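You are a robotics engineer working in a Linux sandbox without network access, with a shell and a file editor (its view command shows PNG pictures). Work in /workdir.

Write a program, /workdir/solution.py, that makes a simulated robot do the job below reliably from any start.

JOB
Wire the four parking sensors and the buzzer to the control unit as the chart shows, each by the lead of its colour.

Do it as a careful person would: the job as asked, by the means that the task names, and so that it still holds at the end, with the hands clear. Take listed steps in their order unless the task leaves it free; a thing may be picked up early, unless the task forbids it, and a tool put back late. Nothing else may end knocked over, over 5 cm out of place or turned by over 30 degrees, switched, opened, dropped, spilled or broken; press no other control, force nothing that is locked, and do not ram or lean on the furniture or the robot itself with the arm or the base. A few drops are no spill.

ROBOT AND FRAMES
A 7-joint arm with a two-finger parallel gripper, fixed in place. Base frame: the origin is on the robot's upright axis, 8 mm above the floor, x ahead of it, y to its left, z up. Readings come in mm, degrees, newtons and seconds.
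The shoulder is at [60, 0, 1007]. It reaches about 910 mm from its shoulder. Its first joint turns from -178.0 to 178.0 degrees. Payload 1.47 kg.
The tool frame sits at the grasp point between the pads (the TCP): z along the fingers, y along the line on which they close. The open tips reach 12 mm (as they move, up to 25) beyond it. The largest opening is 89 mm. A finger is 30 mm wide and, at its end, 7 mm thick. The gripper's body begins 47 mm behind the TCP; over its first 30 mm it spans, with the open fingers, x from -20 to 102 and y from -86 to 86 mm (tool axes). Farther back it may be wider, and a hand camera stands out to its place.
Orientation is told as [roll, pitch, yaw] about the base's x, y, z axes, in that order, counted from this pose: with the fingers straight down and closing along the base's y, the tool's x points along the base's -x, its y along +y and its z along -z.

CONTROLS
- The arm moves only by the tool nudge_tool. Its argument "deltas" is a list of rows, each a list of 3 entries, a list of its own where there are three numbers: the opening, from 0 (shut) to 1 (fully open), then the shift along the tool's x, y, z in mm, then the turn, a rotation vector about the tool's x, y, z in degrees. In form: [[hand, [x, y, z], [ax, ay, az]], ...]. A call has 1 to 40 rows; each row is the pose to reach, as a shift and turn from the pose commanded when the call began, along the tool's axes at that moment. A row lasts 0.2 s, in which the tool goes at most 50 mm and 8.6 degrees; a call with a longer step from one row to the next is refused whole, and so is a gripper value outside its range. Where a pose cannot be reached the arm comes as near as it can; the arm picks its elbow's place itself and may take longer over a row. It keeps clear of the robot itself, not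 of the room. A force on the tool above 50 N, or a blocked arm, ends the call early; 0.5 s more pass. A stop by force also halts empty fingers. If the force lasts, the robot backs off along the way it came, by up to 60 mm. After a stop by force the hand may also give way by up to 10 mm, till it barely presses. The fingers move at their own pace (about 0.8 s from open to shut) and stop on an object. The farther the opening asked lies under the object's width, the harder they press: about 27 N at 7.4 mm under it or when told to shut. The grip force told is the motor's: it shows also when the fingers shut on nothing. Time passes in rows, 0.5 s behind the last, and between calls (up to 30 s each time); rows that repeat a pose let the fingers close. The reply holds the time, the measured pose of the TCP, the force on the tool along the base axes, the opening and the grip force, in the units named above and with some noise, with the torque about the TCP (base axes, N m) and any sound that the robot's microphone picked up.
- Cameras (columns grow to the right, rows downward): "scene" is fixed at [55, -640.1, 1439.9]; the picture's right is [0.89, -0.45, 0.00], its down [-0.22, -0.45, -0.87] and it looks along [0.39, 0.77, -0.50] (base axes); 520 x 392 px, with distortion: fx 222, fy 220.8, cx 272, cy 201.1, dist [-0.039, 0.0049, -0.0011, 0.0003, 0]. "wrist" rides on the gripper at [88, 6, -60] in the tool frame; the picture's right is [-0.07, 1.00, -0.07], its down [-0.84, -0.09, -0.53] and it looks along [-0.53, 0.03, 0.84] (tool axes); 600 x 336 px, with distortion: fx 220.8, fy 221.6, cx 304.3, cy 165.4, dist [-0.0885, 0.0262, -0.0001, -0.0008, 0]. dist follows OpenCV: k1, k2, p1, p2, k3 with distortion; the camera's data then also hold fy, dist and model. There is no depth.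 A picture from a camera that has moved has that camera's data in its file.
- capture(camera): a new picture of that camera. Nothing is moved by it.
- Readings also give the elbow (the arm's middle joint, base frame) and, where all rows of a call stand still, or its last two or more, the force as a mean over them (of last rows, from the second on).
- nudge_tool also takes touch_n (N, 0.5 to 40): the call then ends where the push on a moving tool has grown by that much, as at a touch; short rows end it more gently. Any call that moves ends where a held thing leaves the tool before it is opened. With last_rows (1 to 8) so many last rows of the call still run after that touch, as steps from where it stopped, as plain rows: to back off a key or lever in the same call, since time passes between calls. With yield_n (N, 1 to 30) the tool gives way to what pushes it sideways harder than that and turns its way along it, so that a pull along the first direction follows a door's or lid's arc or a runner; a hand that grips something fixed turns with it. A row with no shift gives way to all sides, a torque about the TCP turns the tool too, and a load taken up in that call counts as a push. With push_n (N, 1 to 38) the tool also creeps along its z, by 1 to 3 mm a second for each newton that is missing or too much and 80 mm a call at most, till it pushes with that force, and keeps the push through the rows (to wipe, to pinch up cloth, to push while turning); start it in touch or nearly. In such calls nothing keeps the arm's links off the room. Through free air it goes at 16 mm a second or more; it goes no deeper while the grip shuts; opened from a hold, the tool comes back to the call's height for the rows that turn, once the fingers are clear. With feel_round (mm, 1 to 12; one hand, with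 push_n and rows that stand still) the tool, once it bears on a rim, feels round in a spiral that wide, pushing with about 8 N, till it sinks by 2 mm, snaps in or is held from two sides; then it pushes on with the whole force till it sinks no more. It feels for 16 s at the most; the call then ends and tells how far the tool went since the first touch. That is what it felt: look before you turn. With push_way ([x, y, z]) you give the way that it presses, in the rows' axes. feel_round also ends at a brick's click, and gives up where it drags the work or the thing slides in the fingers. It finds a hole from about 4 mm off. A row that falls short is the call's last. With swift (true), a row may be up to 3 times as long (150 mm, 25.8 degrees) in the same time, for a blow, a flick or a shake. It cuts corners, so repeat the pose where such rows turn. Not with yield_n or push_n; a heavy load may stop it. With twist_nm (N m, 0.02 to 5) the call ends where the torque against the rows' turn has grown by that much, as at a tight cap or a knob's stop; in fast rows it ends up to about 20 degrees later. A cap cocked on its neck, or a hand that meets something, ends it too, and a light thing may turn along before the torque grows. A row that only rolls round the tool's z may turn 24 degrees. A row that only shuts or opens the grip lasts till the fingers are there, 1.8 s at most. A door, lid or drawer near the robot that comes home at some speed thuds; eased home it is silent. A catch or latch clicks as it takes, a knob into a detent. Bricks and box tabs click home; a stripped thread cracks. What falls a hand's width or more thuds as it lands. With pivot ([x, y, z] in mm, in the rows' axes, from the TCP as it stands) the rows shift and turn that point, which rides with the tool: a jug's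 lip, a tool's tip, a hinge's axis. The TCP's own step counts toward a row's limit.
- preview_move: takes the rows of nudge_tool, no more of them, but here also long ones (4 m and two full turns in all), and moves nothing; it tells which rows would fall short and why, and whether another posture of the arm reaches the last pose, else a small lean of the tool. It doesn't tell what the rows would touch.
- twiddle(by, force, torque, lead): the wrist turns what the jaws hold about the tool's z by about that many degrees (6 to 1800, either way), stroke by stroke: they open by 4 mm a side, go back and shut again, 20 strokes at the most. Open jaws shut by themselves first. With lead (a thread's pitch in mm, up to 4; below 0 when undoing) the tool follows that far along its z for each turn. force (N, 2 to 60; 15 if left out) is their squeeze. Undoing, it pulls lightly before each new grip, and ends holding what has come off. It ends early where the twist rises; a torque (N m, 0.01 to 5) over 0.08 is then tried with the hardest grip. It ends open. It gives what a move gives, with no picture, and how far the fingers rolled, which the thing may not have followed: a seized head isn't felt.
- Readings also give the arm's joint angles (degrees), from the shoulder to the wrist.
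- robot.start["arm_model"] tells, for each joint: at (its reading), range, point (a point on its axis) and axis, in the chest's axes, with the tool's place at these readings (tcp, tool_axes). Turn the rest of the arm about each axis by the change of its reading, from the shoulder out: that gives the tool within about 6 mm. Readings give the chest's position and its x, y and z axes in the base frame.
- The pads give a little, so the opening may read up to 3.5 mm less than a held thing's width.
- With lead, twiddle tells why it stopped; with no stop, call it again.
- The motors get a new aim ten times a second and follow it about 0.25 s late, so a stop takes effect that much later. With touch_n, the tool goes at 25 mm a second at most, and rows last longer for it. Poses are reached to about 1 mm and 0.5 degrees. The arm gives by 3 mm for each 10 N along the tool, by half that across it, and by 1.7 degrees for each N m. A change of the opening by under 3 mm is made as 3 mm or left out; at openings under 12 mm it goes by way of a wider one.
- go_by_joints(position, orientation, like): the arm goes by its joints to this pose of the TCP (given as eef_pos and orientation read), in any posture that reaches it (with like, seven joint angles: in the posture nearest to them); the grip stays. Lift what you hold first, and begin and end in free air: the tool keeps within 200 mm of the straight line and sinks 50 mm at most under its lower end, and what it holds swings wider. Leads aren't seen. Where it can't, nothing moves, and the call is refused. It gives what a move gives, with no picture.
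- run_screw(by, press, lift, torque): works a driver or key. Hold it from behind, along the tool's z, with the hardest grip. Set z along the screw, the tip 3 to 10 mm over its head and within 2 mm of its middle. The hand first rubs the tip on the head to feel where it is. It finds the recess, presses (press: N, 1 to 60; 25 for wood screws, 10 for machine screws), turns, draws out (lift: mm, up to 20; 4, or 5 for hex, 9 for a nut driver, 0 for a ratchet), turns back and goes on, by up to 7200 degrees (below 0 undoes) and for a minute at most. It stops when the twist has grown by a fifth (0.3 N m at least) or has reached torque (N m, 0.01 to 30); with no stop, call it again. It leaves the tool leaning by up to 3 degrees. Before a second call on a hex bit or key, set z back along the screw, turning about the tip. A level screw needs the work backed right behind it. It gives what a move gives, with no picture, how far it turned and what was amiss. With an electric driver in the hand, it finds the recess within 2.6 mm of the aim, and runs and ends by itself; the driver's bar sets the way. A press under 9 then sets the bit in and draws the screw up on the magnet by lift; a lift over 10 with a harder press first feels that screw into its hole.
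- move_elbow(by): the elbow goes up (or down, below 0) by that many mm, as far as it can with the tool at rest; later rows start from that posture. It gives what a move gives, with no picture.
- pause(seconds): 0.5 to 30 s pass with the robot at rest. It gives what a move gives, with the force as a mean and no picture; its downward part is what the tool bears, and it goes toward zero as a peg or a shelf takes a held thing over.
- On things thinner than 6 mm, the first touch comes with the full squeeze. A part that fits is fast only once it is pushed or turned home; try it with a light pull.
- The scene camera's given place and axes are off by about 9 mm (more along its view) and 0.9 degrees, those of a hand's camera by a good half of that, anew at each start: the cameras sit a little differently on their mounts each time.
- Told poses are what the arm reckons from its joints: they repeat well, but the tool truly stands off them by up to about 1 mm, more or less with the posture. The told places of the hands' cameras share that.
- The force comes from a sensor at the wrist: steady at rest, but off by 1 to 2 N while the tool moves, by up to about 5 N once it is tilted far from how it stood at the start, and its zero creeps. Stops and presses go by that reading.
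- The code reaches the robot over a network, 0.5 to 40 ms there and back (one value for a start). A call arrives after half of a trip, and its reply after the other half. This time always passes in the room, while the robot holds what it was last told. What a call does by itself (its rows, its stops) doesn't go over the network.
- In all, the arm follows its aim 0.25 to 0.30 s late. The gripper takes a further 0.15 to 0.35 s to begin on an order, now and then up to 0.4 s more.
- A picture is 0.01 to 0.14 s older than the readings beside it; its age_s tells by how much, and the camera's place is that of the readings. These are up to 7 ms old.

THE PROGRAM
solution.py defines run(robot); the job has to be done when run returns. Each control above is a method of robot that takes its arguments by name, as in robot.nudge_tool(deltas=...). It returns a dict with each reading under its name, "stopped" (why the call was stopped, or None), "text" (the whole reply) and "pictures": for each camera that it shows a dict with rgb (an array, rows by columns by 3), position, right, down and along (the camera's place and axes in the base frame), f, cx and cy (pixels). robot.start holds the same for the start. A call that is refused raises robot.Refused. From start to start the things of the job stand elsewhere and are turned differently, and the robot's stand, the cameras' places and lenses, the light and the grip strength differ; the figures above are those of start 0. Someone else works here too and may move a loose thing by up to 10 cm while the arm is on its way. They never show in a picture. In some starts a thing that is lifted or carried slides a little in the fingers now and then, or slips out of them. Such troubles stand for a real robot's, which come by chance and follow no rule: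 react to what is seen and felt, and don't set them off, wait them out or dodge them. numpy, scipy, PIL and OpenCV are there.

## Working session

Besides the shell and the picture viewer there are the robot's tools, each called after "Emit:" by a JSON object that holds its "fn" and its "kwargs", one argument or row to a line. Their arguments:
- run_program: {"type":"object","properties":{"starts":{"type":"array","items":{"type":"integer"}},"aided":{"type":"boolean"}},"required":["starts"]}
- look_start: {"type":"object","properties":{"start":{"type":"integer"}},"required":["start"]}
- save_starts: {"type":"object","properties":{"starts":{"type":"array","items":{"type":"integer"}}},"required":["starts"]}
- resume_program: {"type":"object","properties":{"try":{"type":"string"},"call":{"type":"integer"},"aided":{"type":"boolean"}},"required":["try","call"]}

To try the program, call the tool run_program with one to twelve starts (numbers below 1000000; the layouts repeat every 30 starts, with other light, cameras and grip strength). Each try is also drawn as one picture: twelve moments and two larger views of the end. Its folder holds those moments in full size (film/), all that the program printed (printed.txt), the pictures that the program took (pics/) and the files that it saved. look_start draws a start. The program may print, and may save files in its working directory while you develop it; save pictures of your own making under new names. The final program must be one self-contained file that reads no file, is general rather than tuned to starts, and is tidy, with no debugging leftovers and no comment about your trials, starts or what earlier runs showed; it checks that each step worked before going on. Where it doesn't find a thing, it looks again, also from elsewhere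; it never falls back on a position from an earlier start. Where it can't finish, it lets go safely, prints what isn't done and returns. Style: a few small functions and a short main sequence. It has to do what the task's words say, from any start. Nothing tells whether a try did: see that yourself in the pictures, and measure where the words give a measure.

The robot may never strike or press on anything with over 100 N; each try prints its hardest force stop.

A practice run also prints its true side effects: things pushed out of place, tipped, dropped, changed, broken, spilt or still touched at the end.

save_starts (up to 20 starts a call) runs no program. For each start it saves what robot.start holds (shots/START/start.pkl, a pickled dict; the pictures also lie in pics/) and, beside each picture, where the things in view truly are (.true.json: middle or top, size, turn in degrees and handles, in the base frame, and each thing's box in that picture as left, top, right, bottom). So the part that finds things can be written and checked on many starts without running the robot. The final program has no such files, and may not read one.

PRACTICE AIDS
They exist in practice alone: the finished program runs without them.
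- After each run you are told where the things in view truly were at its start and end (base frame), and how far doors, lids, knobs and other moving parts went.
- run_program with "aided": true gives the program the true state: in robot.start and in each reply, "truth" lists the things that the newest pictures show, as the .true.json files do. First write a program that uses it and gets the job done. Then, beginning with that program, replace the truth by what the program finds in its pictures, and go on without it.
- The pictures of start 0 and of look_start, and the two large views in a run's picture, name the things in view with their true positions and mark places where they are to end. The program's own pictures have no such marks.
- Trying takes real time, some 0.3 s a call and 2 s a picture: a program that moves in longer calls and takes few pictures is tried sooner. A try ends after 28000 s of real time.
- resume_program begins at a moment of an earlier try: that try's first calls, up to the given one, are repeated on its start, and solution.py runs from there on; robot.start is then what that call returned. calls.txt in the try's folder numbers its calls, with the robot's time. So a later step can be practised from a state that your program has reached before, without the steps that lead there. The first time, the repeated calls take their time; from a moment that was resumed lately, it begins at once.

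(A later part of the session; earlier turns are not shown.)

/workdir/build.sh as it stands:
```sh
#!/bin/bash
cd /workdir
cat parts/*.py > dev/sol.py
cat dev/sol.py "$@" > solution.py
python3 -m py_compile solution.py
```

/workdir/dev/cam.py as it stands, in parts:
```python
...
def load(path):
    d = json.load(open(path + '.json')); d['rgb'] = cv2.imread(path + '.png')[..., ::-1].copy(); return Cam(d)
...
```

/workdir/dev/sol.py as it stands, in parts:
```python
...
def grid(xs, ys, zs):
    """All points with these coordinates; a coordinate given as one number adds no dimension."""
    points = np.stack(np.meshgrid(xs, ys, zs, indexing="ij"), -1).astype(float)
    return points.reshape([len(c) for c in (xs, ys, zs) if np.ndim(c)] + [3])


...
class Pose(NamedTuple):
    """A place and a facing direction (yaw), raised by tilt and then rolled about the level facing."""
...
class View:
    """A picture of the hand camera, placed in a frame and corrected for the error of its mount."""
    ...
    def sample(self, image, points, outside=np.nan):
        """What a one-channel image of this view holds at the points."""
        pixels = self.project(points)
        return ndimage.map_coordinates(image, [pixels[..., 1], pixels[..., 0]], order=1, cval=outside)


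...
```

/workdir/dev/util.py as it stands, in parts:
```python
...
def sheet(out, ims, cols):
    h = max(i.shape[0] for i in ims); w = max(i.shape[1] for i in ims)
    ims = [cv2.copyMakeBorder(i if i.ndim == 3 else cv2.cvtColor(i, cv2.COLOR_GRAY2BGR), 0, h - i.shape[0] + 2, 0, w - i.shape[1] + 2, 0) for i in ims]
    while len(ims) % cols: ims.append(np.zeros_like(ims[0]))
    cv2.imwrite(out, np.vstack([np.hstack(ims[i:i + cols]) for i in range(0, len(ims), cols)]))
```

```bash
cd /workdir && cat dev/h_survey.py dev/util.py dev/mont.py dev/t5.py; ls dev runs
```

```text
import pickle

def run(robot):
    arm = Arm(robot); log = []; out = open('log.txt', 'w')
    cap = robot.capture
    def look():
        r = robot.capture(camera='wrist')
        log.append(dict(pic=r['pictures']['wrist'], truth=r.get('truth'), frame=(arm.frame.p, arm.frame.yaw), state={k: v for k, v in arm.state.items() if k not in ('truth', 'pictures')}, tag=tag))
        p = arm.pose
        print(tag, p.p.round(), np.round(p[1:]), 'pred', np.round(arm.posture(p)[0]), round(arm.strain(p), 1), arm.state['joint angles'], file=out, flush=True)
        return View(r['pictures']['wrist'], arm.frame, arm.mount)
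    arm.look = look
    az0 = heading(arm.pose.p - arm.shoulder); side = np.sign(arm.state['joint angles'][6])
    best = (0, None); tag = 'sweep'
    for d in (0, -50 * np.sign(az0), 50 * np.sign(az0)):
        p = Pose(arm.shoulder * [1, 1, 0], az0 + d).at([370, 0, 1100])
        arm.move(Pose(p, az0 + d + 18 * side, 8))
        m = match_bumper(arm.look(), arm.shoulder)
        best = max(best, m, key=lambda m: m[0])
        if best[0] > 0.75: break
    arm.frame = best[1]; tag = 'front'
    v = arm.look_at([0, -45, 45], [-250, -45, 420], range(-30, 31, 10))
    arm.frame = Pose(np.zeros(3), 0.)
    m = match_bumper(View(v.picture, arm.frame, arm.mount), arm.shoulder)
    arm.frame = m[1]
    print(round(best[0], 2), round(m[0], 2), arm.shoulder.round())
    def go(t, target, eye, yaws=range(0, 360, 15)):
        nonlocal tag
        tag = t
        try: arm.look_at(target, eye, yaws)
        except (Trouble, robot.Refused) as e: print(t, eye, e); print(t, e, file=out)
    go('chart', [150, -40, 270], [-200, -40, 480], range(-40, 41, 10))
    go('chart', [150, -40, 270], [-170, 40, 400], range(-40, 41, 10))
    go('sock', [0, 0, 45], [-170, 0, 190], range(-40, 41, 10))
    go('sock', [0, 215, 45], [-160, 190, 170], range(-40, 41, 10))
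    go('sock', [0, 0, 45], [-140, 110, 170], range(-70, -39, 10))
    go('over', [-150, 0, 0], [-150, 0, 430], range(160, 201, 10))
    plugs = [arm.frame.local(np.array(t['centre'])) for t in log[-1]['truth'] if 'plug' in t['name']]
    near = sorted(plugs, key=lambda p: sorted(np.linalg.norm(np.array(plugs) - p, axis=1))[1])[0]
    white = [arm.frame.local(np.array(t['centre'])) for t in log[-1]['truth'] if 'white plug' in t['name']]
    for c in [near] + white[:1]:
        c = c * [1, 1, 0]
        for e in ([20, 70, 200], [20, -70, 200], [-85, 0, 200]):
            go('scan', c, c + e)
    go('sock', [0, -30, 45], [-150, -30, 220], range(150, 211, 10))
    go('sock', [0, 0, 45], [-140, -110, 170], range(40, 71, 10))
    go('sock', [0, -305, 45], [-160, -280, 170], range(-40, 41, 10))
    pickle.dump(log, open('log.pkl', 'wb'))
import json, pickle, glob, time, cv2, numpy as np
def pic(path):
    path = path[:-4] if path.endswith('.png') else path
    d = json.load(open(path + '.json')); d['rgb'] = cv2.imread(path + '.png')[..., ::-1].copy(); return d
def sheet(out, ims, cols):
    h = max(i.shape[0] for i in ims); w = max(i.shape[1] for i in ims)
    ims = [cv2.copyMakeBorder(i if i.ndim == 3 else cv2.cvtColor(i, cv2.COLOR_GRAY2BGR), 0, h - i.shape[0] + 2, 0, w - i.shape[1] + 2, 0) for i in ims]
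    while len(ims) % cols: ims.append(np.zeros_like(ims[0]))
    cv2.imwrite(out, np.vstack([np.hstack(ims[i:i + cols]) for i in range(0, len(ims), cols)]))
import sys, cv2, numpy as np
# usage: mont.py out cols scale files...
out, cols, sc = sys.argv[1], int(sys.argv[2]), float(sys.argv[3])
ims = []
for f in sys.argv[4:]:
    a = cv2.imread(f)
    a = cv2.resize(a, None, fx=sc, fy=sc, interpolation=cv2.INTER_CUBIC if sc > 1 else cv2.INTER_AREA)
    a = (255 * (a / 255.0) ** 0.75).astype(np.uint8)
    cv2.putText(a, f.split('/')[-1][:-4], (4, 14), 0, 0.5, (0, 255, 255), 1)
    ims.append(a)
h = max(i.shape[0] for i in ims); w = max(i.shape[1] for i in ims)
ims = [cv2.copyMakeBorder(i, 0, h - i.shape[0], 0, w - i.shape[1], 0) for i in ims]
while len(ims) % cols: ims.append(np.zeros_like(ims[0]))
cv2.imwrite(out, np.vstack([np.hstack(ims[i:i + cols]) for i in range(0, len(ims), cols)]))
from util import *
from sol import *
base=Pose(np.zeros(3),0.); sh=np.array([60,0,1007.]); ims=[]
for s in (0,1,29):
    fs=sorted(glob.glob(f'/workdir/runs/008_start{s}/pics/*wrist.png'))
    v=View(pic(fs[4]),base,np.zeros(6)); sc,p=match_bumper(v,sh)
    im=v.rgb[...,::-1].copy(); P,pat=bumper_pattern()
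    for q,l in zip(v.project(p.at(P)),pat): cv2.circle(im,tuple(np.rint(q).astype(int)),1,(0,0,255) if l else (0,255,0),-1)
    ims+=[im,pic(fs[5])['rgb'][...,::-1].copy(),pic(fs[6])['rgb'][...,::-1].copy()]
sheet('/workdir/v/a.png',ims,3)
dev:
base.py
cam.py
h_survey.py
mont.py
sol.py
t1.py
t2.py
t3.py
t4.py
t5.py
util.py

runs:
003_start0
004_start0
005_start0
006_start0
007_start0
007_start1
007_start2
007_start3
007_start4
007_start5
007_start6
007_start7
007_start8
007_start9
008_start0
008_start1
008_start29
```

```bash
cd /workdir && ./build.sh dev/h_survey.py
```

```text
(no output)
```

Emit:
{"fn": "run_program", "kwargs": {
  "starts": [0,1,29],
  "aided": true
}}

```text
start 0: the program ran to its end; ended at 53 s after 53 calls; force stops 0; side effects: none; picture: runs/009_start0/film.png
truly, at the start (base frame, mm): red lead middle [485.0, 432.0, 734.0]; red plug middle [530.0, 276.0, 739.0], turned 125.0 degrees; red plug middle [566.0, 298.0, 739.0], turned 156.0 degrees; yellow lead middle [606.0, 330.0, 734.0]; yellow plug middle [540.0, 181.0, 739.0], turned 67.0 degrees; green lead middle [584.0, -155.0, 734.0]; green plug middle [547.0, 18.0, 739.0], turned -90.0 degrees; green plug middle [595.0, -31.0, 739.0], turned -135.0 degrees; blue lead middle [465.0, -96.0, 734.0]; blue plug middle [435.0, 34.0, 739.0], turned -39.0 degrees; blue plug middle [479.0, 76.0, 739.0], turned -60.0 degrees; white lead middle [533.0, 273.0, 737.0]; white plug middle [427.0, 160.0, 739.0], turned -149.0 degrees; white plug middle [458.0, 132.0, 739.0], turned 52.0 degrees
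truly, at the end (base frame, mm): red lead middle [485.0, 432.0, 734.0]; green lead middle [584.0, -155.0, 734.0]; green plug middle [547.0, 18.0, 739.0], turned -90.0 degrees; green plug middle [595.0, -31.0, 739.0], turned -135.0 degrees; blue lead middle [465.0, -96.0, 734.0]
0.84 0.79 [-578. -258.  267.]

start 1: the program ran to its end; ended at 68 s after 57 calls; force stops 0; side effects: none; picture: runs/009_start1/film.png
truly, at the start (base frame, mm): red lead middle [541.0, -366.0, 733.0]; red plug middle [389.0, -431.0, 738.0], turned 111.0 degrees; red plug middle [454.0, -499.0, 738.0], turned -108.0 degrees; yellow lead middle [453.0, -588.0, 735.0]; yellow plug middle [329.0, -551.0, 739.0], turned 124.0 degrees; yellow plug middle [295.0, -592.0, 738.0], turned -146.0 degrees; green lead middle [25.0, -504.0, 737.0]; green plug middle [179.0, -533.0, 738.0], turned -121.0 degrees; green plug middle [151.0, -602.0, 738.0], turned -140.0 degrees; blue lead middle [56.0, -482.0, 736.0]; blue plug middle [205.0, -425.0, 738.0], turned 133.0 degrees; blue plug middle [216.0, -465.0, 738.0], turned 137.0 degrees; white lead middle [460.0, -338.0, 735.0]; white plug middle [336.0, -405.0, 739.0], turned 174.0 degrees; white plug middle [294.0, -352.0, 738.0], turned 119.0 degrees
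truly, at the end (base frame, mm): red lead middle [541.0, -366.0, 733.0]; red plug middle [389.0, -431.0, 738.0], turned 111.0 degrees; red plug middle [454.0, -499.0, 738.0], turned -108.0 degrees; yellow lead middle [453.0, -588.0, 735.0]; yellow plug middle [329.0, -551.0, 739.0], turned 124.0 degrees; yellow plug middle [295.0, -592.0, 738.0], turned -146.0 degrees; green lead middle [25.0, -504.0, 737.0]; green plug middle [179.0, -533.0, 738.0], turned -121.0 degrees; green plug middle [151.0, -602.0, 738.0], turned -140.0 degrees; blue lead middle [56.0, -482.0, 736.0]; blue plug middle [205.0, -425.0, 738.0], turned 133.0 degrees; blue plug middle [216.0, -465.0, 738.0], turned 137.0 degrees; white lead middle [460.0, -338.0, 735.0]; white plug middle [336.0, -405.0, 739.0], turned 174.0 degrees; white plug middle [294.0, -352.0, 738.0], turned 119.0 degrees
0.74 0.79 [-599. -242.  267.]

start 29: the program ran to its end; ended at 72 s after 51 calls; force stops 0; side effects: none; picture: runs/009_start29/film.png
truly, at the start (base frame, mm): red lead middle [339.0, 500.0, 746.0]; red plug middle [273.0, 374.0, 751.0], turned -145.0 degrees; red plug middle [344.0, 341.0, 751.0], turned -99.0 degrees; yellow lead middle [330.0, 382.0, 745.0]; yellow plug middle [378.0, 230.0, 750.0], turned 43.0 degrees; yellow plug middle [416.0, 248.0, 750.0], turned 85.0 degrees; green lead middle [421.0, -16.0, 745.0]; green plug middle [418.0, 162.0, 750.0], turned 52.0 degrees; green plug middle [448.0, 112.0, 750.0], turned -140.0 degrees; blue lead middle [332.0, 20.0, 745.0]; blue plug middle [318.0, 199.0, 750.0], turned 120.0 degrees; blue plug middle [358.0, 144.0, 750.0], turned -140.0 degrees; white lead middle [188.0, 393.0, 744.0]; white plug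 middle [264.0, 252.0, 750.0], turned -152.0 degrees; white plug middle [298.0, 277.0, 750.0], turned -147.0 degrees
truly, at the end (base frame, mm): red lead middle [339.0, 500.0, 746.0]; red plug middle [273.0, 374.0, 751.0], turned -145.0 degrees; red plug middle [344.0, 341.0, 751.0], turned -99.0 degrees; yellow lead middle [330.0, 382.0, 745.0]; yellow plug middle [378.0, 230.0, 750.0], turned 43.0 degrees; yellow plug middle [416.0, 248.0, 750.0], turned 85.0 degrees; green lead middle [421.0, -16.0, 745.0]; green plug middle [418.0, 162.0, 750.0], turned 52.0 degrees; green plug middle [448.0, 112.0, 750.0], turned -140.0 degrees; blue lead middle [332.0, 20.0, 745.0]; blue plug middle [318.0, 199.0, 750.0], turned 120.0 degrees; blue plug middle [358.0, 144.0, 750.0], turned -140.0 degrees; white lead middle [188.0, 393.0, 744.0]; white plug middle [264.0, 252.0, 750.0], turned -152.0 degrees; white plug middle [298.0, 277.0, 750.0], turned -147.0 degrees
0.8 0.73 [-452. -237.  267.]
```

```bash
cd /workdir && cut -c1-200 runs/009_start29/log.txt && python3 dev/mont.py v/a.png 3 0.8 $(ls runs/009_start29/pics/*wrist.png | tail -n 15)
```

```text
sweep [ 248.  319. 1100.] [41.  8. -0.] pred [  61.  -27.    0.  123.   -3.   77. -160.] 1.2 [65.3, -27.0, -3.0, 122.6, -4.4, 77.0, -158.2]
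front [-145.  -31.  375.] [10. 11. -7.] pred [  46.  -26.    0.  120.  -12.   80. -149.] 0.0 [46.1, -26.3, 0.1, 120.1, -11.5, 79.7, -148.7]
chart [-87. -19. 482.] [ 10.  36. -16.] pred [  53.  -26.    0.  113.  -34.   74. -144.] 0.0 [52.1, -26.2, 0.3, 112.7, -33.8, 73.5, -144.1]
chart [-58.  24. 424.] [-10.  46. -10.] pred [  58.  -17.    0.  116.  -47.   71. -109.] 0.0 [55.7, -16.6, 1.6, 115.5, -46.9, 70.1, -109.6]
sock [-55.   1. 177.] [ 0. 28. -0.] pred [  39.   -9.    0.  144.  -35.   26. -117.] 0.0 [39.6, -9.1, -0.3, 143.6, -35.3, 26.6, -117.2]
sock [-52. 228. 160.] [ 20.  29. -14.] pred [  62.   22.    0.  106.  -42.   43. -118.] 0.0 [59.4, 22.2, 2.6, 105.8, -43.4, 43.5, -117.6]
sock [-51.  37. 167.] [-40.  33.   2.] pred [ 52.   5.   0. 125. -42.  53. -66.] 0.0 [56.8, 5.4, -5.1, 125.5, -41.8, 52.7, -65.8]
over [-209.  -22.  334.] [-160.  -22.   -0.] pred [ 53. -47.   0. 144. -11.  64.  31.] 0.0 [51.4, -47.4, 1.3, 144.4, -9.6, 63.8, 29.8]
scan [-158.  -28.  126.] [-150.   -8.   14.] pred [ 47. -15.   0. 152. -25.  40.  30.] 0.0 [43.9, -14.7, 3.6, 152.2, -23.1, 39.8, 28.7]
scan [-120.  -18.  131.] [105.  -2.   0.] pred [ 39.  -5.   0. 140.  -2.  46. 111.] 0.0 [32.6, -5.1, 6.8, 139.5, -1.6, 46.4, 110.1]
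scan [-102.  -37.  137.] [-0.  1. -0.] pred [  35.   -6.    0.  140.   -1.   45. -149.] 0.0 [40.2, -5.9, -4.8, 139.8, -1.8, 45.3, -148.5]
scan [-194.  -25.  129.] [-75.  -5. -11.] pred [ 40. -11.   0. 145.  10.  55. -76.] 0.0 [37.7, -11.4, 2.5, 145.3, 10.4, 54.9, -76.3]
scan [-231.   15.  132.] [105.  -2.   0.] pred [ 55. -17.   0. 151.  -2.  47. 126.] 0.0 [50.7, -17.0, 4.3, 150.9, -0.8, 47.3, 125.0]
scan [-214.   -4.  137.] [ 0.  1. -0.] pred [  50.  -20.    0.  153.   -1.   46. -134.] 0.0 [51.8, -19.6, -1.6, 152.8, -2.2, 46.2, -133.8]
sock [-147.    3.  110.] [160. -51. -17.] pred [ 62.  -7.   0. 157. -90.  46. 163.] 5.5 [57.9, -6.8, 4.5, 157.1, -90.2, 45.8, 162.6]
sock [-53. -37. 151.] [40. 25. -3.] pred [ 33. -10.   0. 151.  11.  14. 157.] 3.3 [31.8, -9.9, 0.6, 151.4, 11.9, 13.9, 155.5]
sock [ -57. -323.  140.] [-30.  18.  25.] pred [-10. -15.   0. 155.  52.  24. 153.] 0.4 [-10.3, -14.9, 0.1, 155.2, 52.1, 23.6, 152.9]
```

View /workdir/v/a.png

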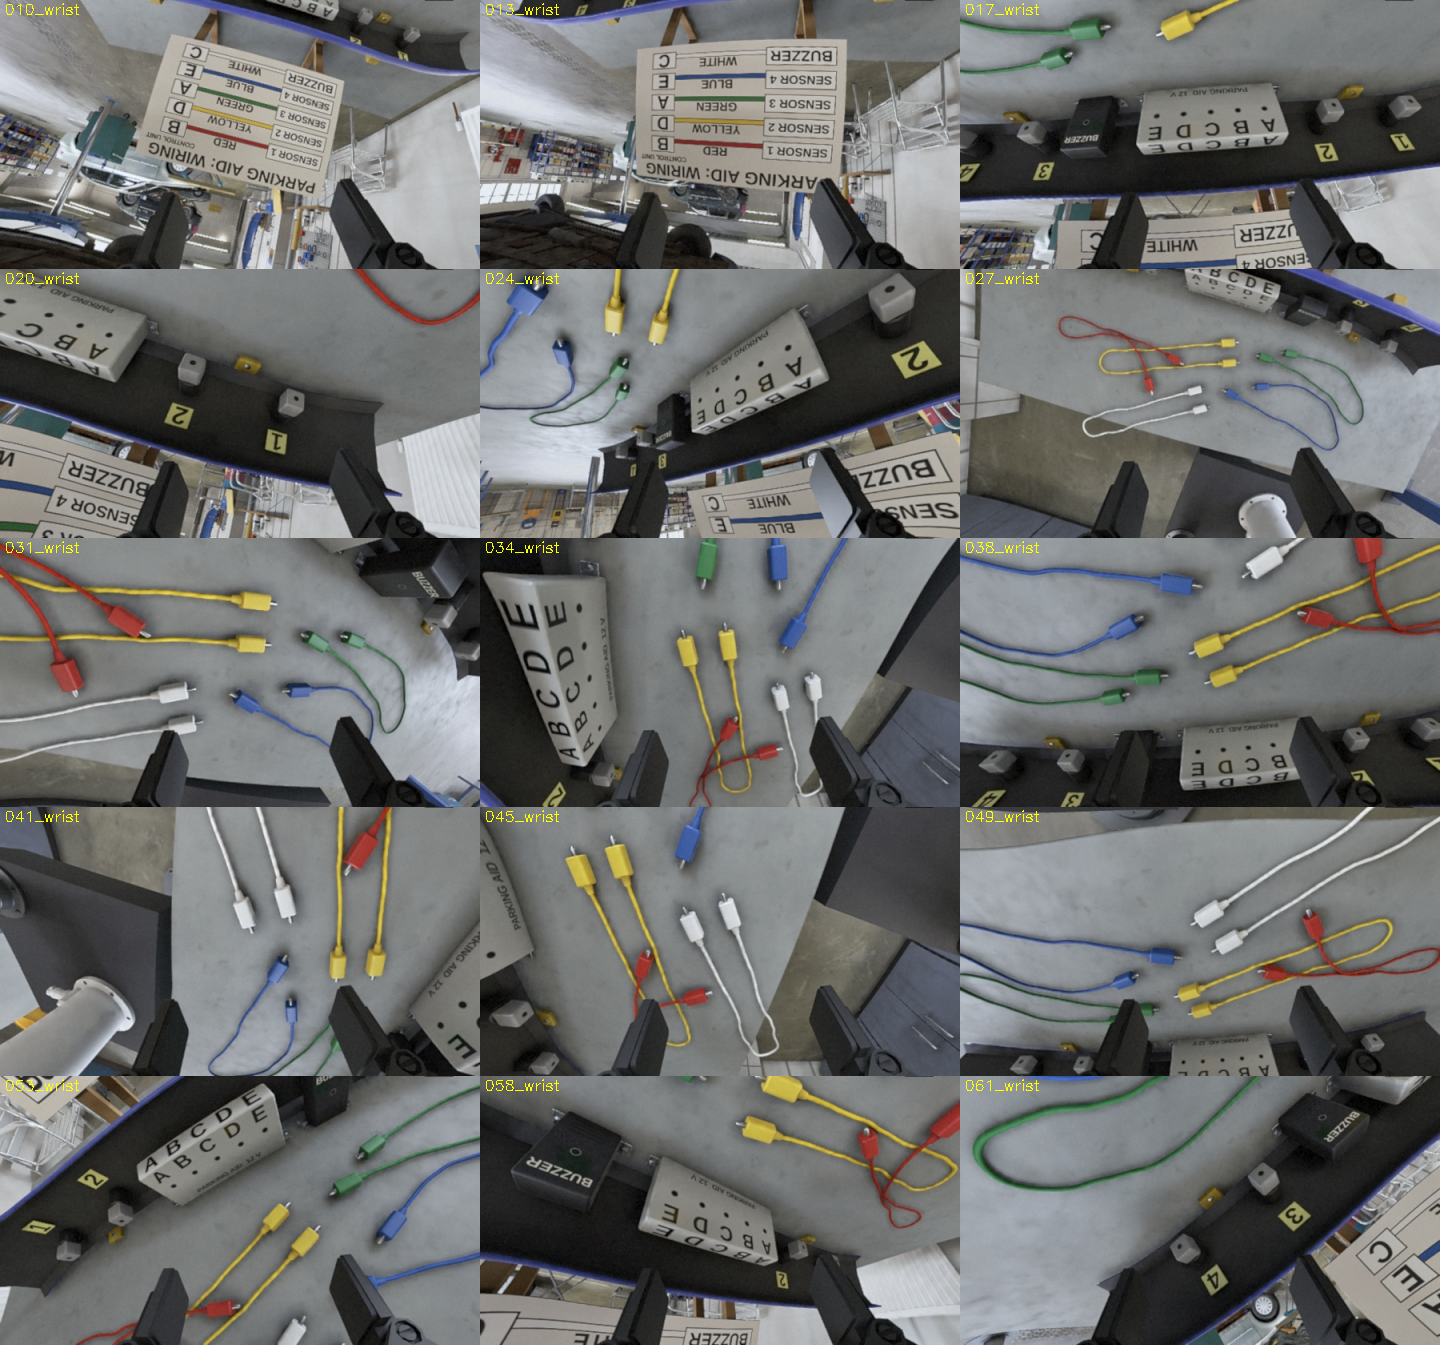

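Emit:
{"fn": "run_program", "kwargs": {
  "starts": [2,3,4,5,7,8,9,12,15,18,23,26],
  "aided": true
}}

```text
start 2: the program ran to its end; ended at 53 s after 53 calls; force stops 0; side effects: none; picture: runs/010_start2/film.png
truly, at the start (base frame, mm): red lead middle [225.0, 604.0, 754.0]; red plug middle [294.0, 462.0, 757.0], turned 22.0 degrees; red plug middle [331.0, 481.0, 757.0], turned 79.0 degrees; yellow lead middle [274.0, 637.0, 752.0]; yellow plug middle [370.0, 510.0, 757.0], turned 49.0 degrees; yellow plug middle [400.0, 539.0, 757.0], turned 35.0 degrees; green lead middle [553.0, 259.0, 752.0]; green plug middle [459.0, 381.0, 757.0], turned -86.0 degrees; green plug middle [505.0, 418.0, 757.0], turned 119.0 degrees; blue lead middle [465.0, 230.0, 752.0]; blue plug middle [343.0, 324.0, 757.0], turned -74.0 degrees; blue plug middle [379.0, 368.0, 757.0], turned 25.0 degrees; white lead middle [199.0, 578.0, 753.0]; white plug middle [217.0, 424.0, 757.0], turned -154.0 degrees; white plug middle [261.0, 426.0, 757.0], turned -165.0 degrees
truly, at the end (base frame, mm): red lead middle [225.0, 604.0, 754.0]; red plug middle [294.0, 462.0, 757.0], turned 22.0 degrees; red plug middle [331.0, 481.0, 757.0], turned 79.0 degrees; yellow lead middle [274.0, 637.0, 752.0]; yellow plug middle [370.0, 510.0, 757.0], turned 49.0 degrees; yellow plug middle [400.0, 539.0, 757.0], turned 35.0 degrees; green lead middle [553.0, 259.0, 752.0]; green plug middle [459.0, 381.0, 757.0], turned -86.0 degrees; green plug middle [505.0, 418.0, 757.0], turned 119.0 degrees; blue lead middle [465.0, 230.0, 752.0]; blue plug middle [343.0, 324.0, 757.0], turned -74.0 degrees; blue plug middle [379.0, 368.0, 757.0], turned 25.0 degrees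; white lead middle [199.0, 578.0, 753.0]; white plug middle [217.0, 424.0, 757.0], turned -154.0 degrees; white plug middle [261.0, 426.0, 757.0], turned -165.0 degrees
0.86 0.77 [-643. -148.  267.]

start 3: the program ran to its end; ended at 60 s after 51 calls; force stops 0; side effects: none; picture: runs/010_start3/film.png
truly, at the start (base frame, mm): red lead middle [584.0, 60.0, 736.0]; red plug middle [528.0, -112.0, 739.0], turned 93.0 degrees; red plug middle [581.0, -68.0, 741.0], turned -122.0 degrees; yellow lead middle [619.0, 106.0, 735.0]; yellow plug middle [611.0, -46.0, 739.0], turned -91.0 degrees; yellow plug middle [682.0, -48.0, 739.0], turned 134.0 degrees; green lead middle [644.0, -329.0, 735.0]; green plug middle [627.0, -171.0, 739.0], turned -102.0 degrees; green plug middle [669.0, -170.0, 739.0], turned -164.0 degrees; blue lead middle [570.0, -289.0, 736.0]; blue plug middle [483.0, -137.0, 739.0], turned 34.0 degrees; blue plug middle [531.0, -158.0, 739.0], turned 30.0 degrees; white lead middle [457.0, -9.0, 734.0]; white plug middle [400.0, -179.0, 739.0], turned 62.0 degrees; white plug middle [454.0, -145.0, 739.0], turned -77.0 degrees
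truly, at the end (base frame, mm): red lead middle [584.0, 60.0, 736.0]; red plug middle [528.0, -112.0, 739.0], turned 93.0 degrees; red plug middle [581.0, -68.0, 741.0], turned -122.0 degrees; yellow lead middle [619.0, 106.0, 735.0]; yellow plug middle [611.0, -46.0, 739.0], turned -91.0 degrees; yellow plug middle [682.0, -48.0, 739.0], turned 134.0 degrees; green lead middle [644.0, -329.0, 735.0]; green plug middle [627.0, -171.0, 739.0], turned -102.0 degrees; green plug middle [669.0, -170.0, 739.0], turned -164.0 degrees; blue lead middle [570.0, -289.0, 736.0]; blue plug middle [483.0, -137.0, 739.0], turned 34.0 degrees; white lead middle [457.0, -9.0, 734.0]; white plug middle [400.0, -179.0, 739.0], turned 62.0 degrees; white plug middle [454.0, -145.0, 739.0], turned -77.0 degrees
0.81 0.68 [-637.   -3.  267.]

start 4: the program ran to its end; ended at 76 s after 50 calls; force stops 0; side effects: none; picture: runs/010_start4/film.png
truly, at the start (base frame, mm): red lead middle [297.0, 443.0, 745.0]; red plug middle [414.0, 337.0, 749.0], turned -110.0 degrees; red plug middle [440.0, 370.0, 749.0], turned -157.0 degrees; yellow lead middle [283.0, 491.0, 747.0]; yellow plug middle [410.0, 432.0, 750.0], turned 23.0 degrees; yellow plug middle [447.0, 477.0, 749.0], turned 56.0 degrees; green lead middle [694.0, 282.0, 744.0]; green plug middle [564.0, 323.0, 749.0], turned 25.0 degrees; green plug middle [543.0, 352.0, 749.0], turned -49.0 degrees; blue lead middle [635.0, 132.0, 745.0]; blue plug middle [568.0, 229.0, 750.0], turned -146.0 degrees; blue plug middle [553.0, 264.0, 749.0], turned -7.0 degrees; white lead middle [188.0, 490.0, 745.0]; white plug middle [267.0, 350.0, 749.0], turned 102.0 degrees; white plug middle [279.0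, 362.0, 749.0], turned -46.0 degrees
truly, at the end (base frame, mm): red lead middle [297.0, 443.0, 745.0]; red plug middle [414.0, 337.0, 749.0], turned -110.0 degrees; red plug middle [440.0, 370.0, 749.0], turned -157.0 degrees; yellow lead middle [283.0, 491.0, 747.0]; yellow plug middle [410.0, 432.0, 750.0], turned 23.0 degrees; yellow plug middle [447.0, 477.0, 749.0], turned 56.0 degrees; green lead middle [694.0, 282.0, 744.0]; green plug middle [564.0, 323.0, 749.0], turned 25.0 degrees; green plug middle [543.0, 352.0, 749.0], turned -49.0 degrees; blue lead middle [635.0, 132.0, 745.0]; blue plug middle [568.0, 229.0, 750.0], turned -146.0 degrees; blue plug middle [553.0, 264.0, 749.0], turned -7.0 degrees; white lead middle [188.0, 490.0, 745.0]; white plug middle [267.0, 350.0, 749.0], turned 102.0 degrees; white plug middle [279.0, 362.0, 749.0], turned -46.0 degrees
0.82 0.79 [-664.   57.  267.]

start 5: the program ran to its end; ended at 58 s after 52 calls; force stops 0; side effects: none; picture: runs/010_start5/film.png
truly, at the start (base frame, mm): red lead middle [410.0, 619.0, 747.0]; red plug middle [398.0, 472.0, 751.0], turned -114.0 degrees; red plug middle [428.0, 460.0, 751.0], turned 112.0 degrees; yellow lead middle [512.0, 488.0, 746.0]; yellow plug middle [550.0, 319.0, 751.0], turned -157.0 degrees; yellow plug middle [549.0, 358.0, 751.0], turned -8.0 degrees; green lead middle [573.0, 123.0, 746.0]; green plug middle [498.0, 251.0, 751.0], turned -98.0 degrees; green plug middle [551.0, 283.0, 751.0], turned 47.0 degrees; blue lead middle [362.0, 189.0, 746.0]; blue plug middle [310.0, 364.0, 751.0], turned 143.0 degrees; blue plug middle [412.0, 321.0, 751.0], turned -121.0 degrees; white lead middle [359.0, 502.0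, 746.0]; white plug middle [365.0, 365.0, 751.0], turned -96.0 degrees; white plug middle [456.0, 363.0, 751.0], turned 22.0 degrees
truly, at the end (base frame, mm): red lead middle [410.0, 619.0, 747.0]; red plug middle [398.0, 472.0, 751.0], turned -114.0 degrees; red plug middle [428.0, 460.0, 751.0], turned 112.0 degrees; yellow lead middle [512.0, 488.0, 746.0]; yellow plug middle [550.0, 319.0, 751.0], turned -157.0 degrees; yellow plug middle [549.0, 358.0, 751.0], turned -8.0 degrees; green lead middle [573.0, 123.0, 746.0]; green plug middle [498.0, 251.0, 751.0], turned -98.0 degrees; green plug middle [551.0, 283.0, 751.0], turned 47.0 degrees; blue lead middle [362.0, 189.0, 746.0]; blue plug middle [310.0, 364.0, 751.0], turned 143.0 degrees; blue plug middle [412.0, 321.0, 751.0], turned -121.0 degrees; white lead middle [359.0, 502.0, 746.0]; white plug middle [365.0, 365.0, 751.0], turned -96.0 degrees; white plug middle [456.0, 363.0, 751.0], turned 22.0 degrees
0.83 0.81 [-529. -352.  267.]

start 7: the program ran to its end; ended at 61 s after 52 calls; force stops 0; side effects: none; picture: runs/010_start7/film.png
truly, at the start (base frame, mm): red lead middle [348.0, 482.0, 739.0]; red plug middle [338.0, 330.0, 744.0], turned -138.0 degrees; red plug middle [389.0, 323.0, 744.0], turned -65.0 degrees; yellow lead middle [441.0, 440.0, 756.0]; yellow plug middle [452.0, 285.0, 744.0], turned 150.0 degrees; yellow plug middle [492.0, 297.0, 744.0], turned 97.0 degrees; green lead middle [691.0, 95.0, 739.0]; green plug middle [545.0, 142.0, 744.0], turned -45.0 degrees; green plug middle [551.0, 185.0, 744.0], turned 147.0 degrees; blue lead middle [467.0, 6.0, 739.0]; blue plug middle [402.0, 154.0, 744.0], turned -178.0 degrees;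 blue plug middle [443.0, 161.0, 744.0], turned -39.0 degrees; white lead middle [240.0, 337.0, 739.0]; white plug middle [307.0, 213.0, 744.0], turned -103.0 degrees; white plug middle [347.0, 204.0, 744.0], turned 160.0 degrees
truly, at the end (base frame, mm): red lead middle [348.0, 482.0, 739.0]; red plug middle [338.0, 330.0, 744.0], turned -138.0 degrees; red plug middle [389.0, 323.0, 744.0], turned -65.0 degrees; yellow lead middle [441.0, 440.0, 756.0]; yellow plug middle [452.0, 285.0, 744.0], turned 150.0 degrees; yellow plug middle [492.0, 297.0, 744.0], turned 97.0 degrees; green lead middle [691.0, 95.0, 739.0]; green plug middle [545.0, 142.0, 744.0], turned -45.0 degrees; green plug middle [551.0, 185.0, 744.0], turned 147.0 degrees; blue lead middle [467.0, 6.0, 739.0]; blue plug middle [402.0, 154.0, 744.0], turned -178.0 degrees; blue plug middle [443.0, 161.0, 744.0], turned -39.0 degrees; white lead middle [240.0, 337.0, 739.0]; white plug middle [307.0, 213.0, 744.0], turned -103.0 degrees; white plug middle [347.0, 204.0, 744.0], turned 160.0 degrees
0.8 0.74 [-582.   25.  267.]

start 8: the program ran to its end; ended at 61 s after 54 calls; force stops 0; side effects: none; picture: runs/010_start8/film.png
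truly, at the start (base frame, mm): red lead middle [508.0, 562.0, 744.0]; red plug middle [406.0, 426.0, 749.0], turned 166.0 degrees; red plug middle [522.0, 400.0, 749.0], turned -33.0 degrees; yellow lead middle [576.0, 478.0, 745.0]; yellow plug middle [548.0, 329.0, 749.0], turned -106.0 degrees; yellow plug middle [575.0, 315.0, 749.0], turned 118.0 degrees; green lead middle [528.0, 107.0, 744.0]; green plug middle [508.0, 273.0, 749.0], turned 133.0 degrees; green plug middle [549.0, 251.0, 749.0], turned -141.0 degrees; blue lead middle [446.0, 58.0, 744.0]; blue plug middle [434.0, 179.0, 749.0], turned -87.0 degrees; blue plug middle [473.0, 242.0, 749.0], turned 72.0 degrees; white lead middle [316.0, 394.0, 726.0]; white plug middle [331.0, 237.0, 749.0], turned -161.0 degrees; white plug middle [371.0, 251.0, 749.0], turned -159.0 degrees
truly, at the end (base frame, mm): red lead middle [508.0, 562.0, 744.0]; red plug middle [406.0, 426.0, 749.0], turned 166.0 degrees; red plug middle [522.0, 400.0, 749.0], turned -33.0 degrees; yellow lead middle [576.0, 478.0, 745.0]; yellow plug middle [548.0, 329.0, 749.0], turned -106.0 degrees; yellow plug middle [575.0, 315.0, 749.0], turned 118.0 degrees; green lead middle [528.0, 107.0, 744.0]; green plug middle [508.0, 273.0, 749.0], turned 133.0 degrees; green plug middle [549.0, 251.0, 749.0], turned -141.0 degrees; blue lead middle [446.0, 58.0, 744.0]; blue plug middle [434.0, 179.0, 749.0], turned -87.0 degrees; blue plug middle [473.0, 242.0, 749.0], turned 72.0 degrees; white lead middle [316.0, 394.0, 726.0]; white plug middle [331.0, 237.0, 749.0], turned -161.0 degrees; white plug middle [371.0, 251.0, 749.0], turned -159.0 degrees
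0.87 0.76 [-523. -347.  267.]

start 9: the program ran to its end; ended at 66 s after 54 calls; force stops 0; side effects: none; picture: runs/010_start9/film.png
truly, at the start (base frame, mm): red lead middle [656.0, -57.0, 752.0]; red plug middle [511.0, -131.0, 757.0], turned -141.0 degrees; red plug middle [547.0, -146.0, 757.0], turned -107.0 degrees; yellow lead middle [696.0, -120.0, 752.0]; yellow plug middle [575.0, -199.0, 757.0], turned -88.0 degrees; yellow plug middle [587.0, -240.0, 757.0], turned -64.0 degrees; green lead middle [448.0, -401.0, 769.0]; green plug middle [514.0, -251.0, 757.0], turned 108.0 degrees; green plug middle [523.0, -293.0, 757.0], turned 137.0 degrees; blue lead middle [404.0, -363.0, 752.0]; blue plug middle [430.0, -205.0, 757.0], turned 157.0 degrees; blue plug middle [470.0, -217.0, 757.0], turned 19.0 degrees; white lead middle [538.0, -21.0, 752.0]; white plug middle [390.0, -144.0, 757.0], turned 79.0 degrees; white plug middle [476.0, -73.0, 757.0], turned 113.0 degrees
truly, at the end (base frame, mm): red lead middle [656.0, -57.0, 752.0]; red plug middle [511.0, -131.0, 757.0], turned -141.0 degrees; red plug middle [547.0, -146.0, 757.0], turned -107.0 degrees; yellow lead middle [696.0, -120.0, 752.0]; yellow plug middle [575.0, -199.0, 757.0], turned -88.0 degrees; yellow plug middle [587.0, -240.0, 757.0], turned -64.0 degrees; green lead middle [448.0, -401.0, 769.0]; green plug middle [514.0, -251.0, 757.0], turned 108.0 degrees; green plug middle [523.0, -293.0, 757.0], turned 137.0 degrees; blue lead middle [404.0, -363.0, 752.0]; blue plug middle [430.0, -205.0, 757.0], turned 157.0 degrees; blue plug middle [470.0, -217.0, 757.0], turned 19.0 degrees; white lead middle [538.0, -21.0, 752.0]; white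 plug middle [390.0, -144.0, 757.0], turned 79.0 degrees; white plug middle [476.0, -73.0, 757.0], turned 113.0 degrees
0.79 0.8 [-603. -170.  267.]

start 12: the program ran to its end; ended at 78 s after 53 calls; force stops 0; side effects: none; picture: runs/010_start12/film.png
truly, at the start (base frame, mm): red lead middle [686.0, 74.0, 743.0]; red plug middle [569.0, 3.0, 748.0], turned 125.0 degrees; red plug middle [544.0, -26.0, 748.0], turned -62.0 degrees; yellow lead middle [602.0, -121.0, 766.0]; yellow plug middle [638.0, -105.0, 749.0], turned 125.0 degrees; yellow plug middle [627.0, -149.0, 748.0], turned -45.0 degrees; green lead middle [291.0, -390.0, 743.0]; green plug middle [393.0, -259.0, 748.0], turned -136.0 degrees; green plug middle [435.0, -329.0, 748.0], turned 179.0 degrees; blue lead middle [305.0, -173.0, 743.0]; blue plug middle [472.0, -70.0, 748.0], turned 73.0 degrees; blue plug middle [434.0, -200.0, 748.0], turned 147.0 degrees; white lead middle [517.0, 52.0, 743.0]; white plug middle [371.0, -11.0, 748.0], turned -164.0 degrees; white plug middle [387.0, -32.0, 748.0], turned -103.0 degrees
truly, at the end (base frame, mm): red lead middle [686.0, 74.0, 743.0]; red plug middle [569.0, 3.0, 748.0], turned 125.0 degrees; red plug middle [544.0, -26.0, 748.0], turned -62.0 degrees; yellow lead middle [602.0, -121.0, 766.0]; yellow plug middle [638.0, -105.0, 749.0], turned 125.0 degrees; yellow plug middle [627.0, -149.0, 748.0], turned -45.0 degrees; green lead middle [291.0, -390.0, 743.0]; green plug middle [393.0, -259.0, 748.0], turned -136.0 degrees; green plug middle [435.0, -329.0, 748.0], turned 179.0 degrees; blue lead middle [305.0, -173.0, 743.0]; blue plug middle [472.0, -70.0, 748.0], turned 73.0 degrees; blue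 plug middle [434.0, -200.0, 748.0], turned 147.0 degrees; white lead middle [517.0, 52.0, 743.0]; white plug middle [371.0, -11.0, 748.0], turned -164.0 degrees; white plug middle [387.0, -32.0, 748.0], turned -103.0 degrees
0.75 0.81 [-498. -213.  267.]

start 15: the program ran to its end; ended at 59 s after 51 calls; force stops 0; side effects: none; picture: runs/010_start15/film.png
truly, at the start (base frame, mm): red lead middle [787.0, -12.0, 734.0]; red plug middle [655.0, -67.0, 738.0], turned 165.0 degrees; red plug middle [665.0, -134.0, 738.0], turned -80.0 degrees; yellow lead middle [773.0, -185.0, 752.0]; yellow plug middle [622.0, -212.0, 738.0], turned 126.0 degrees; yellow plug middle [633.0, -253.0, 738.0], turned 57.0 degrees; green lead middle [418.0, -493.0, 734.0]; green plug middle [488.0, -367.0, 738.0], turned -174.0 degrees; green plug middle [508.0, -370.0, 738.0], turned -35.0 degrees; blue lead middle [416.0, -341.0, 734.0]; blue plug middle [456.0, -195.0, 738.0], turned -140.0 degrees; blue plug middle [517.0, -222.0, 738.0], turned -102.0 degrees; white lead middle [615.0, -25.0, 734.0]; white plug middle [508.0, -143.0, 738.0], turned -109.0 degrees; white plug middle [494.0, -123.0, 738.0], turned -97.0 degrees
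truly, at the end (base frame, mm): red lead middle [787.0, -12.0, 734.0]; red plug middle [655.0, -67.0, 738.0], turned 165.0 degrees; red plug middle [665.0, -134.0, 738.0], turned -80.0 degrees; yellow lead middle [773.0, -185.0, 752.0]; yellow plug middle [622.0, -212.0, 738.0], turned 126.0 degrees; yellow plug middle [633.0, -253.0, 738.0], turned 57.0 degrees; green lead middle [418.0, -493.0, 734.0]; green plug middle [488.0, -367.0, 738.0], turned -174.0 degrees; green plug middle [508.0, -370.0, 738.0], turned -35.0 degrees; blue lead middle [416.0, -341.0, 734.0]; blue plug middle [456.0, -195.0, 738.0], turned -140.0 degrees; blue plug middle [517.0, -222.0, 738.0], turned -102.0 degrees; white lead middle [615.0, -25.0, 734.0]; white plug middle [508.0, -143.0, 738.0], turned -109.0 degrees; white plug middle [494.0, -123.0, 738.0], turned -97.0 degrees
0.86 0.76 [-635. -249.  267.]

start 18: the program ran to its end; ended at 71 s after 53 calls; force stops 0; side effects: none; picture: runs/010_start18/film.png
truly, at the start (base frame, mm): red lead middle [590.0, -174.0, 748.0]; red plug middle [443.0, -137.0, 749.0], turned 93.0 degrees; red plug middle [423.0, -187.0, 749.0], turned 65.0 degrees; yellow lead middle [611.0, -212.0, 760.0]; yellow plug middle [452.0, -274.0, 749.0], turned -44.0 degrees; yellow plug middle [498.0, -275.0, 749.0], turned -59.0 degrees; green lead middle [287.0, -393.0, 746.0]; green plug middle [419.0, -302.0, 749.0], turned 165.0 degrees; green plug middle [432.0, -370.0, 749.0], turned -16.0 degrees; blue lead middle [273.0, -406.0, 746.0]; blue plug middle [302.0, -250.0, 749.0], turned 161.0 degrees; blue plug middle [342.0, -261.0, 749.0], turned 135.0 degrees; white lead middle [564.0, 64.0, 744.0]; white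 plug middle [431.0, -56.0, 749.0], turned -34.0 degrees; white plug middle [550.0, -90.0, 749.0], turned -72.0 degrees
truly, at the end (base frame, mm): red lead middle [590.0, -174.0, 748.0]; red plug middle [443.0, -137.0, 749.0], turned 93.0 degrees; red plug middle [423.0, -187.0, 749.0], turned 65.0 degrees; yellow lead middle [611.0, -212.0, 760.0]; yellow plug middle [452.0, -274.0, 749.0], turned -44.0 degrees; yellow plug middle [498.0, -275.0, 749.0], turned -59.0 degrees; green lead middle [287.0, -393.0, 746.0]; green plug middle [419.0, -302.0, 749.0], turned 165.0 degrees; green plug middle [432.0, -370.0, 749.0], turned -16.0 degrees; blue lead middle [273.0, -406.0, 746.0]; blue plug middle [302.0, -250.0, 749.0], turned 161.0 degrees; blue plug middle [342.0, -261.0, 749.0], turned 135.0 degrees; white lead middle [564.0, 64.0, 744.0]; white plug middle [431.0, -56.0, 749.0], turned -34.0 degrees; white plug middle [550.0, -90.0, 749.0], turned -72.0 degrees
0.71 0.74 [-515. -149.  267.]
over [-150, 0, 430] it found no way there; nothing moved

start 23: the program ran to its end; ended at 63 s after 53 calls; force stops 0; side effects: none; picture: runs/010_start23/film.png
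truly, at the start (base frame, mm): red lead middle [773.0, 173.0, 742.0]; red plug middle [644.0, 52.0, 746.0], turned -107.0 degrees; red plug middle [765.0, 19.0, 746.0], turned -56.0 degrees; yellow lead middle [755.0, 32.0, 758.0]; yellow plug middle [613.0, -27.0, 746.0], turned -115.0 degrees; yellow plug middle [661.0, -84.0, 746.0], turned 113.0 degrees; green lead middle [453.0, -255.0, 741.0]; green plug middle [544.0, -128.0, 746.0], turned -6.0 degrees; green plug middle [576.0, -154.0, 746.0], turned -86.0 degrees; blue lead middle [297.0, -92.0, 740.0]; blue plug middle [451.0, -49.0, 746.0], turned -74.0 degrees; blue plug middle [457.0, -92.0, 746.0], turned -76.0 degrees; white lead middle [608.0, 115.0, 741.0]; white plug middle [436.0, 53.0, 746.0], turned 73.0 degrees; white plug middle [503.0, 35.0, 746.0], turned 114.0 degrees
truly, at the end (base frame, mm): red lead middle [773.0, 173.0, 742.0]; red plug middle [644.0, 52.0, 746.0], turned -107.0 degrees; red plug middle [765.0, 19.0, 746.0], turned -56.0 degrees; yellow lead middle [755.0, 32.0, 758.0]; yellow plug middle [613.0, -27.0, 746.0], turned -115.0 degrees; yellow plug middle [661.0, -84.0, 746.0], turned 113.0 degrees; green lead middle [453.0, -255.0, 741.0]; green plug middle [544.0, -128.0, 746.0], turned -6.0 degrees; green plug middle [576.0, -154.0, 746.0], turned -86.0 degrees; blue lead middle [297.0, -92.0, 740.0]; blue plug middle [451.0, -49.0, 746.0], turned -74.0 degrees; blue plug middle [457.0, -92.0, 746.0], turned -76.0 degrees; white lead middle [608.0, 115.0, 741.0]; white plug middle [436.0, 53.0, 746.0], turned 73.0 degrees; white plug middle [503.0, 35.0, 746.0], turned 114.0 degrees
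0.77 0.79 [-504. -361.  267.]

start 26: the program ran to its end; ended at 80 s after 55 calls; force stops 0; side effects: none; picture: runs/010_start26/film.png
truly, at the start (base frame, mm): red lead middle [577.0, 138.0, 737.0]; red plug middle [542.0, 13.0, 742.0], turned -131.0 degrees; red plug middle [598.0, -29.0, 742.0], turned 147.0 degrees; yellow lead middle [640.0, 236.0, 737.0]; yellow plug middle [608.0, 91.0, 742.0], turned -63.0 degrees; yellow plug middle [685.0, 66.0, 742.0], turned 107.0 degrees; green lead middle [663.0, -273.0, 737.0]; green plug middle [597.0, -118.0, 742.0], turned -144.0 degrees; green plug middle [672.0, -125.0, 742.0], turned -145.0 degrees; blue lead middle [469.0, -228.0, 737.0]; blue plug middle [518.0, -58.0, 742.0], turned -17.0 degrees; blue plug middle [561.0, -125.0, 742.0], turned -150.0 degrees; white lead middle [410.0, 297.0, 737.0]; white plug middle [399.0, 150.0, 742.0], turned -52.0 degrees; white plug middle [433.0, 134.0, 742.0], turned -164.0 degrees
truly, at the end (base frame, mm): red lead middle [577.0, 138.0, 737.0]; red plug middle [542.0, 13.0, 742.0], turned -131.0 degrees; red plug middle [598.0, -29.0, 742.0], turned 147.0 degrees; yellow lead middle [640.0, 236.0, 737.0]; yellow plug middle [608.0, 91.0, 742.0], turned -63.0 degrees; yellow plug middle [685.0, 66.0, 742.0], turned 107.0 degrees; green lead middle [663.0, -273.0, 737.0]; green plug middle [597.0, -118.0, 742.0], turned -144.0 degrees; green plug middle [672.0, -125.0, 742.0], turned -145.0 degrees; blue lead middle [469.0, -228.0, 737.0]; blue plug middle [518.0, -58.0, 742.0], turned -17.0 degrees; blue plug middle [561.0, -125.0, 742.0], turned -150.0 degrees; white lead middle [410.0, 297.0, 737.0]; white plug middle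 [399.0, 150.0, 742.0], turned -52.0 degrees; white plug middle [433.0, 134.0, 742.0], turned -164.0 degrees
0.69 0.67 [-626.   15.  267.]
```

```bash
cd /workdir && cat >> dev/util.py <<'EOF'
def logs(pat='/workdir/runs/0[01][09]_start*/log.pkl'):
    fs = sorted(glob.glob(pat), key=lambda f: int(f.split('start')[1].split('/')[0]))
    return {int(f.split('start')[1].split('/')[0]): pickle.load(open(f, 'rb')) for f in fs}
def u8(a, g=0.7):
    return (255 * (np.nan_to_num(a).clip(0, 255) / 255.) ** g).astype(np.uint8)
EOF
cat > dev/t6.py <<'EOF'
from util import *
from sol import *
L=logs(); ims=[]
for s in (0,3,18,26):
    for e in L[s]:
        if e['tag']!='sock': continue
        fr=Pose(*e['frame']); v=View(e['pic'],fr,np.zeros(6))
        im=u8(v.sample(v.grey,grid(0,np.arange(320,-420,-1.),np.arange(110,-5,-1.))).T)
        ims.append(im)
sheet('/workdir/v/a.png',ims,2)
EOF
cd dev && python3 t6.py
```

```text
(no output)
```

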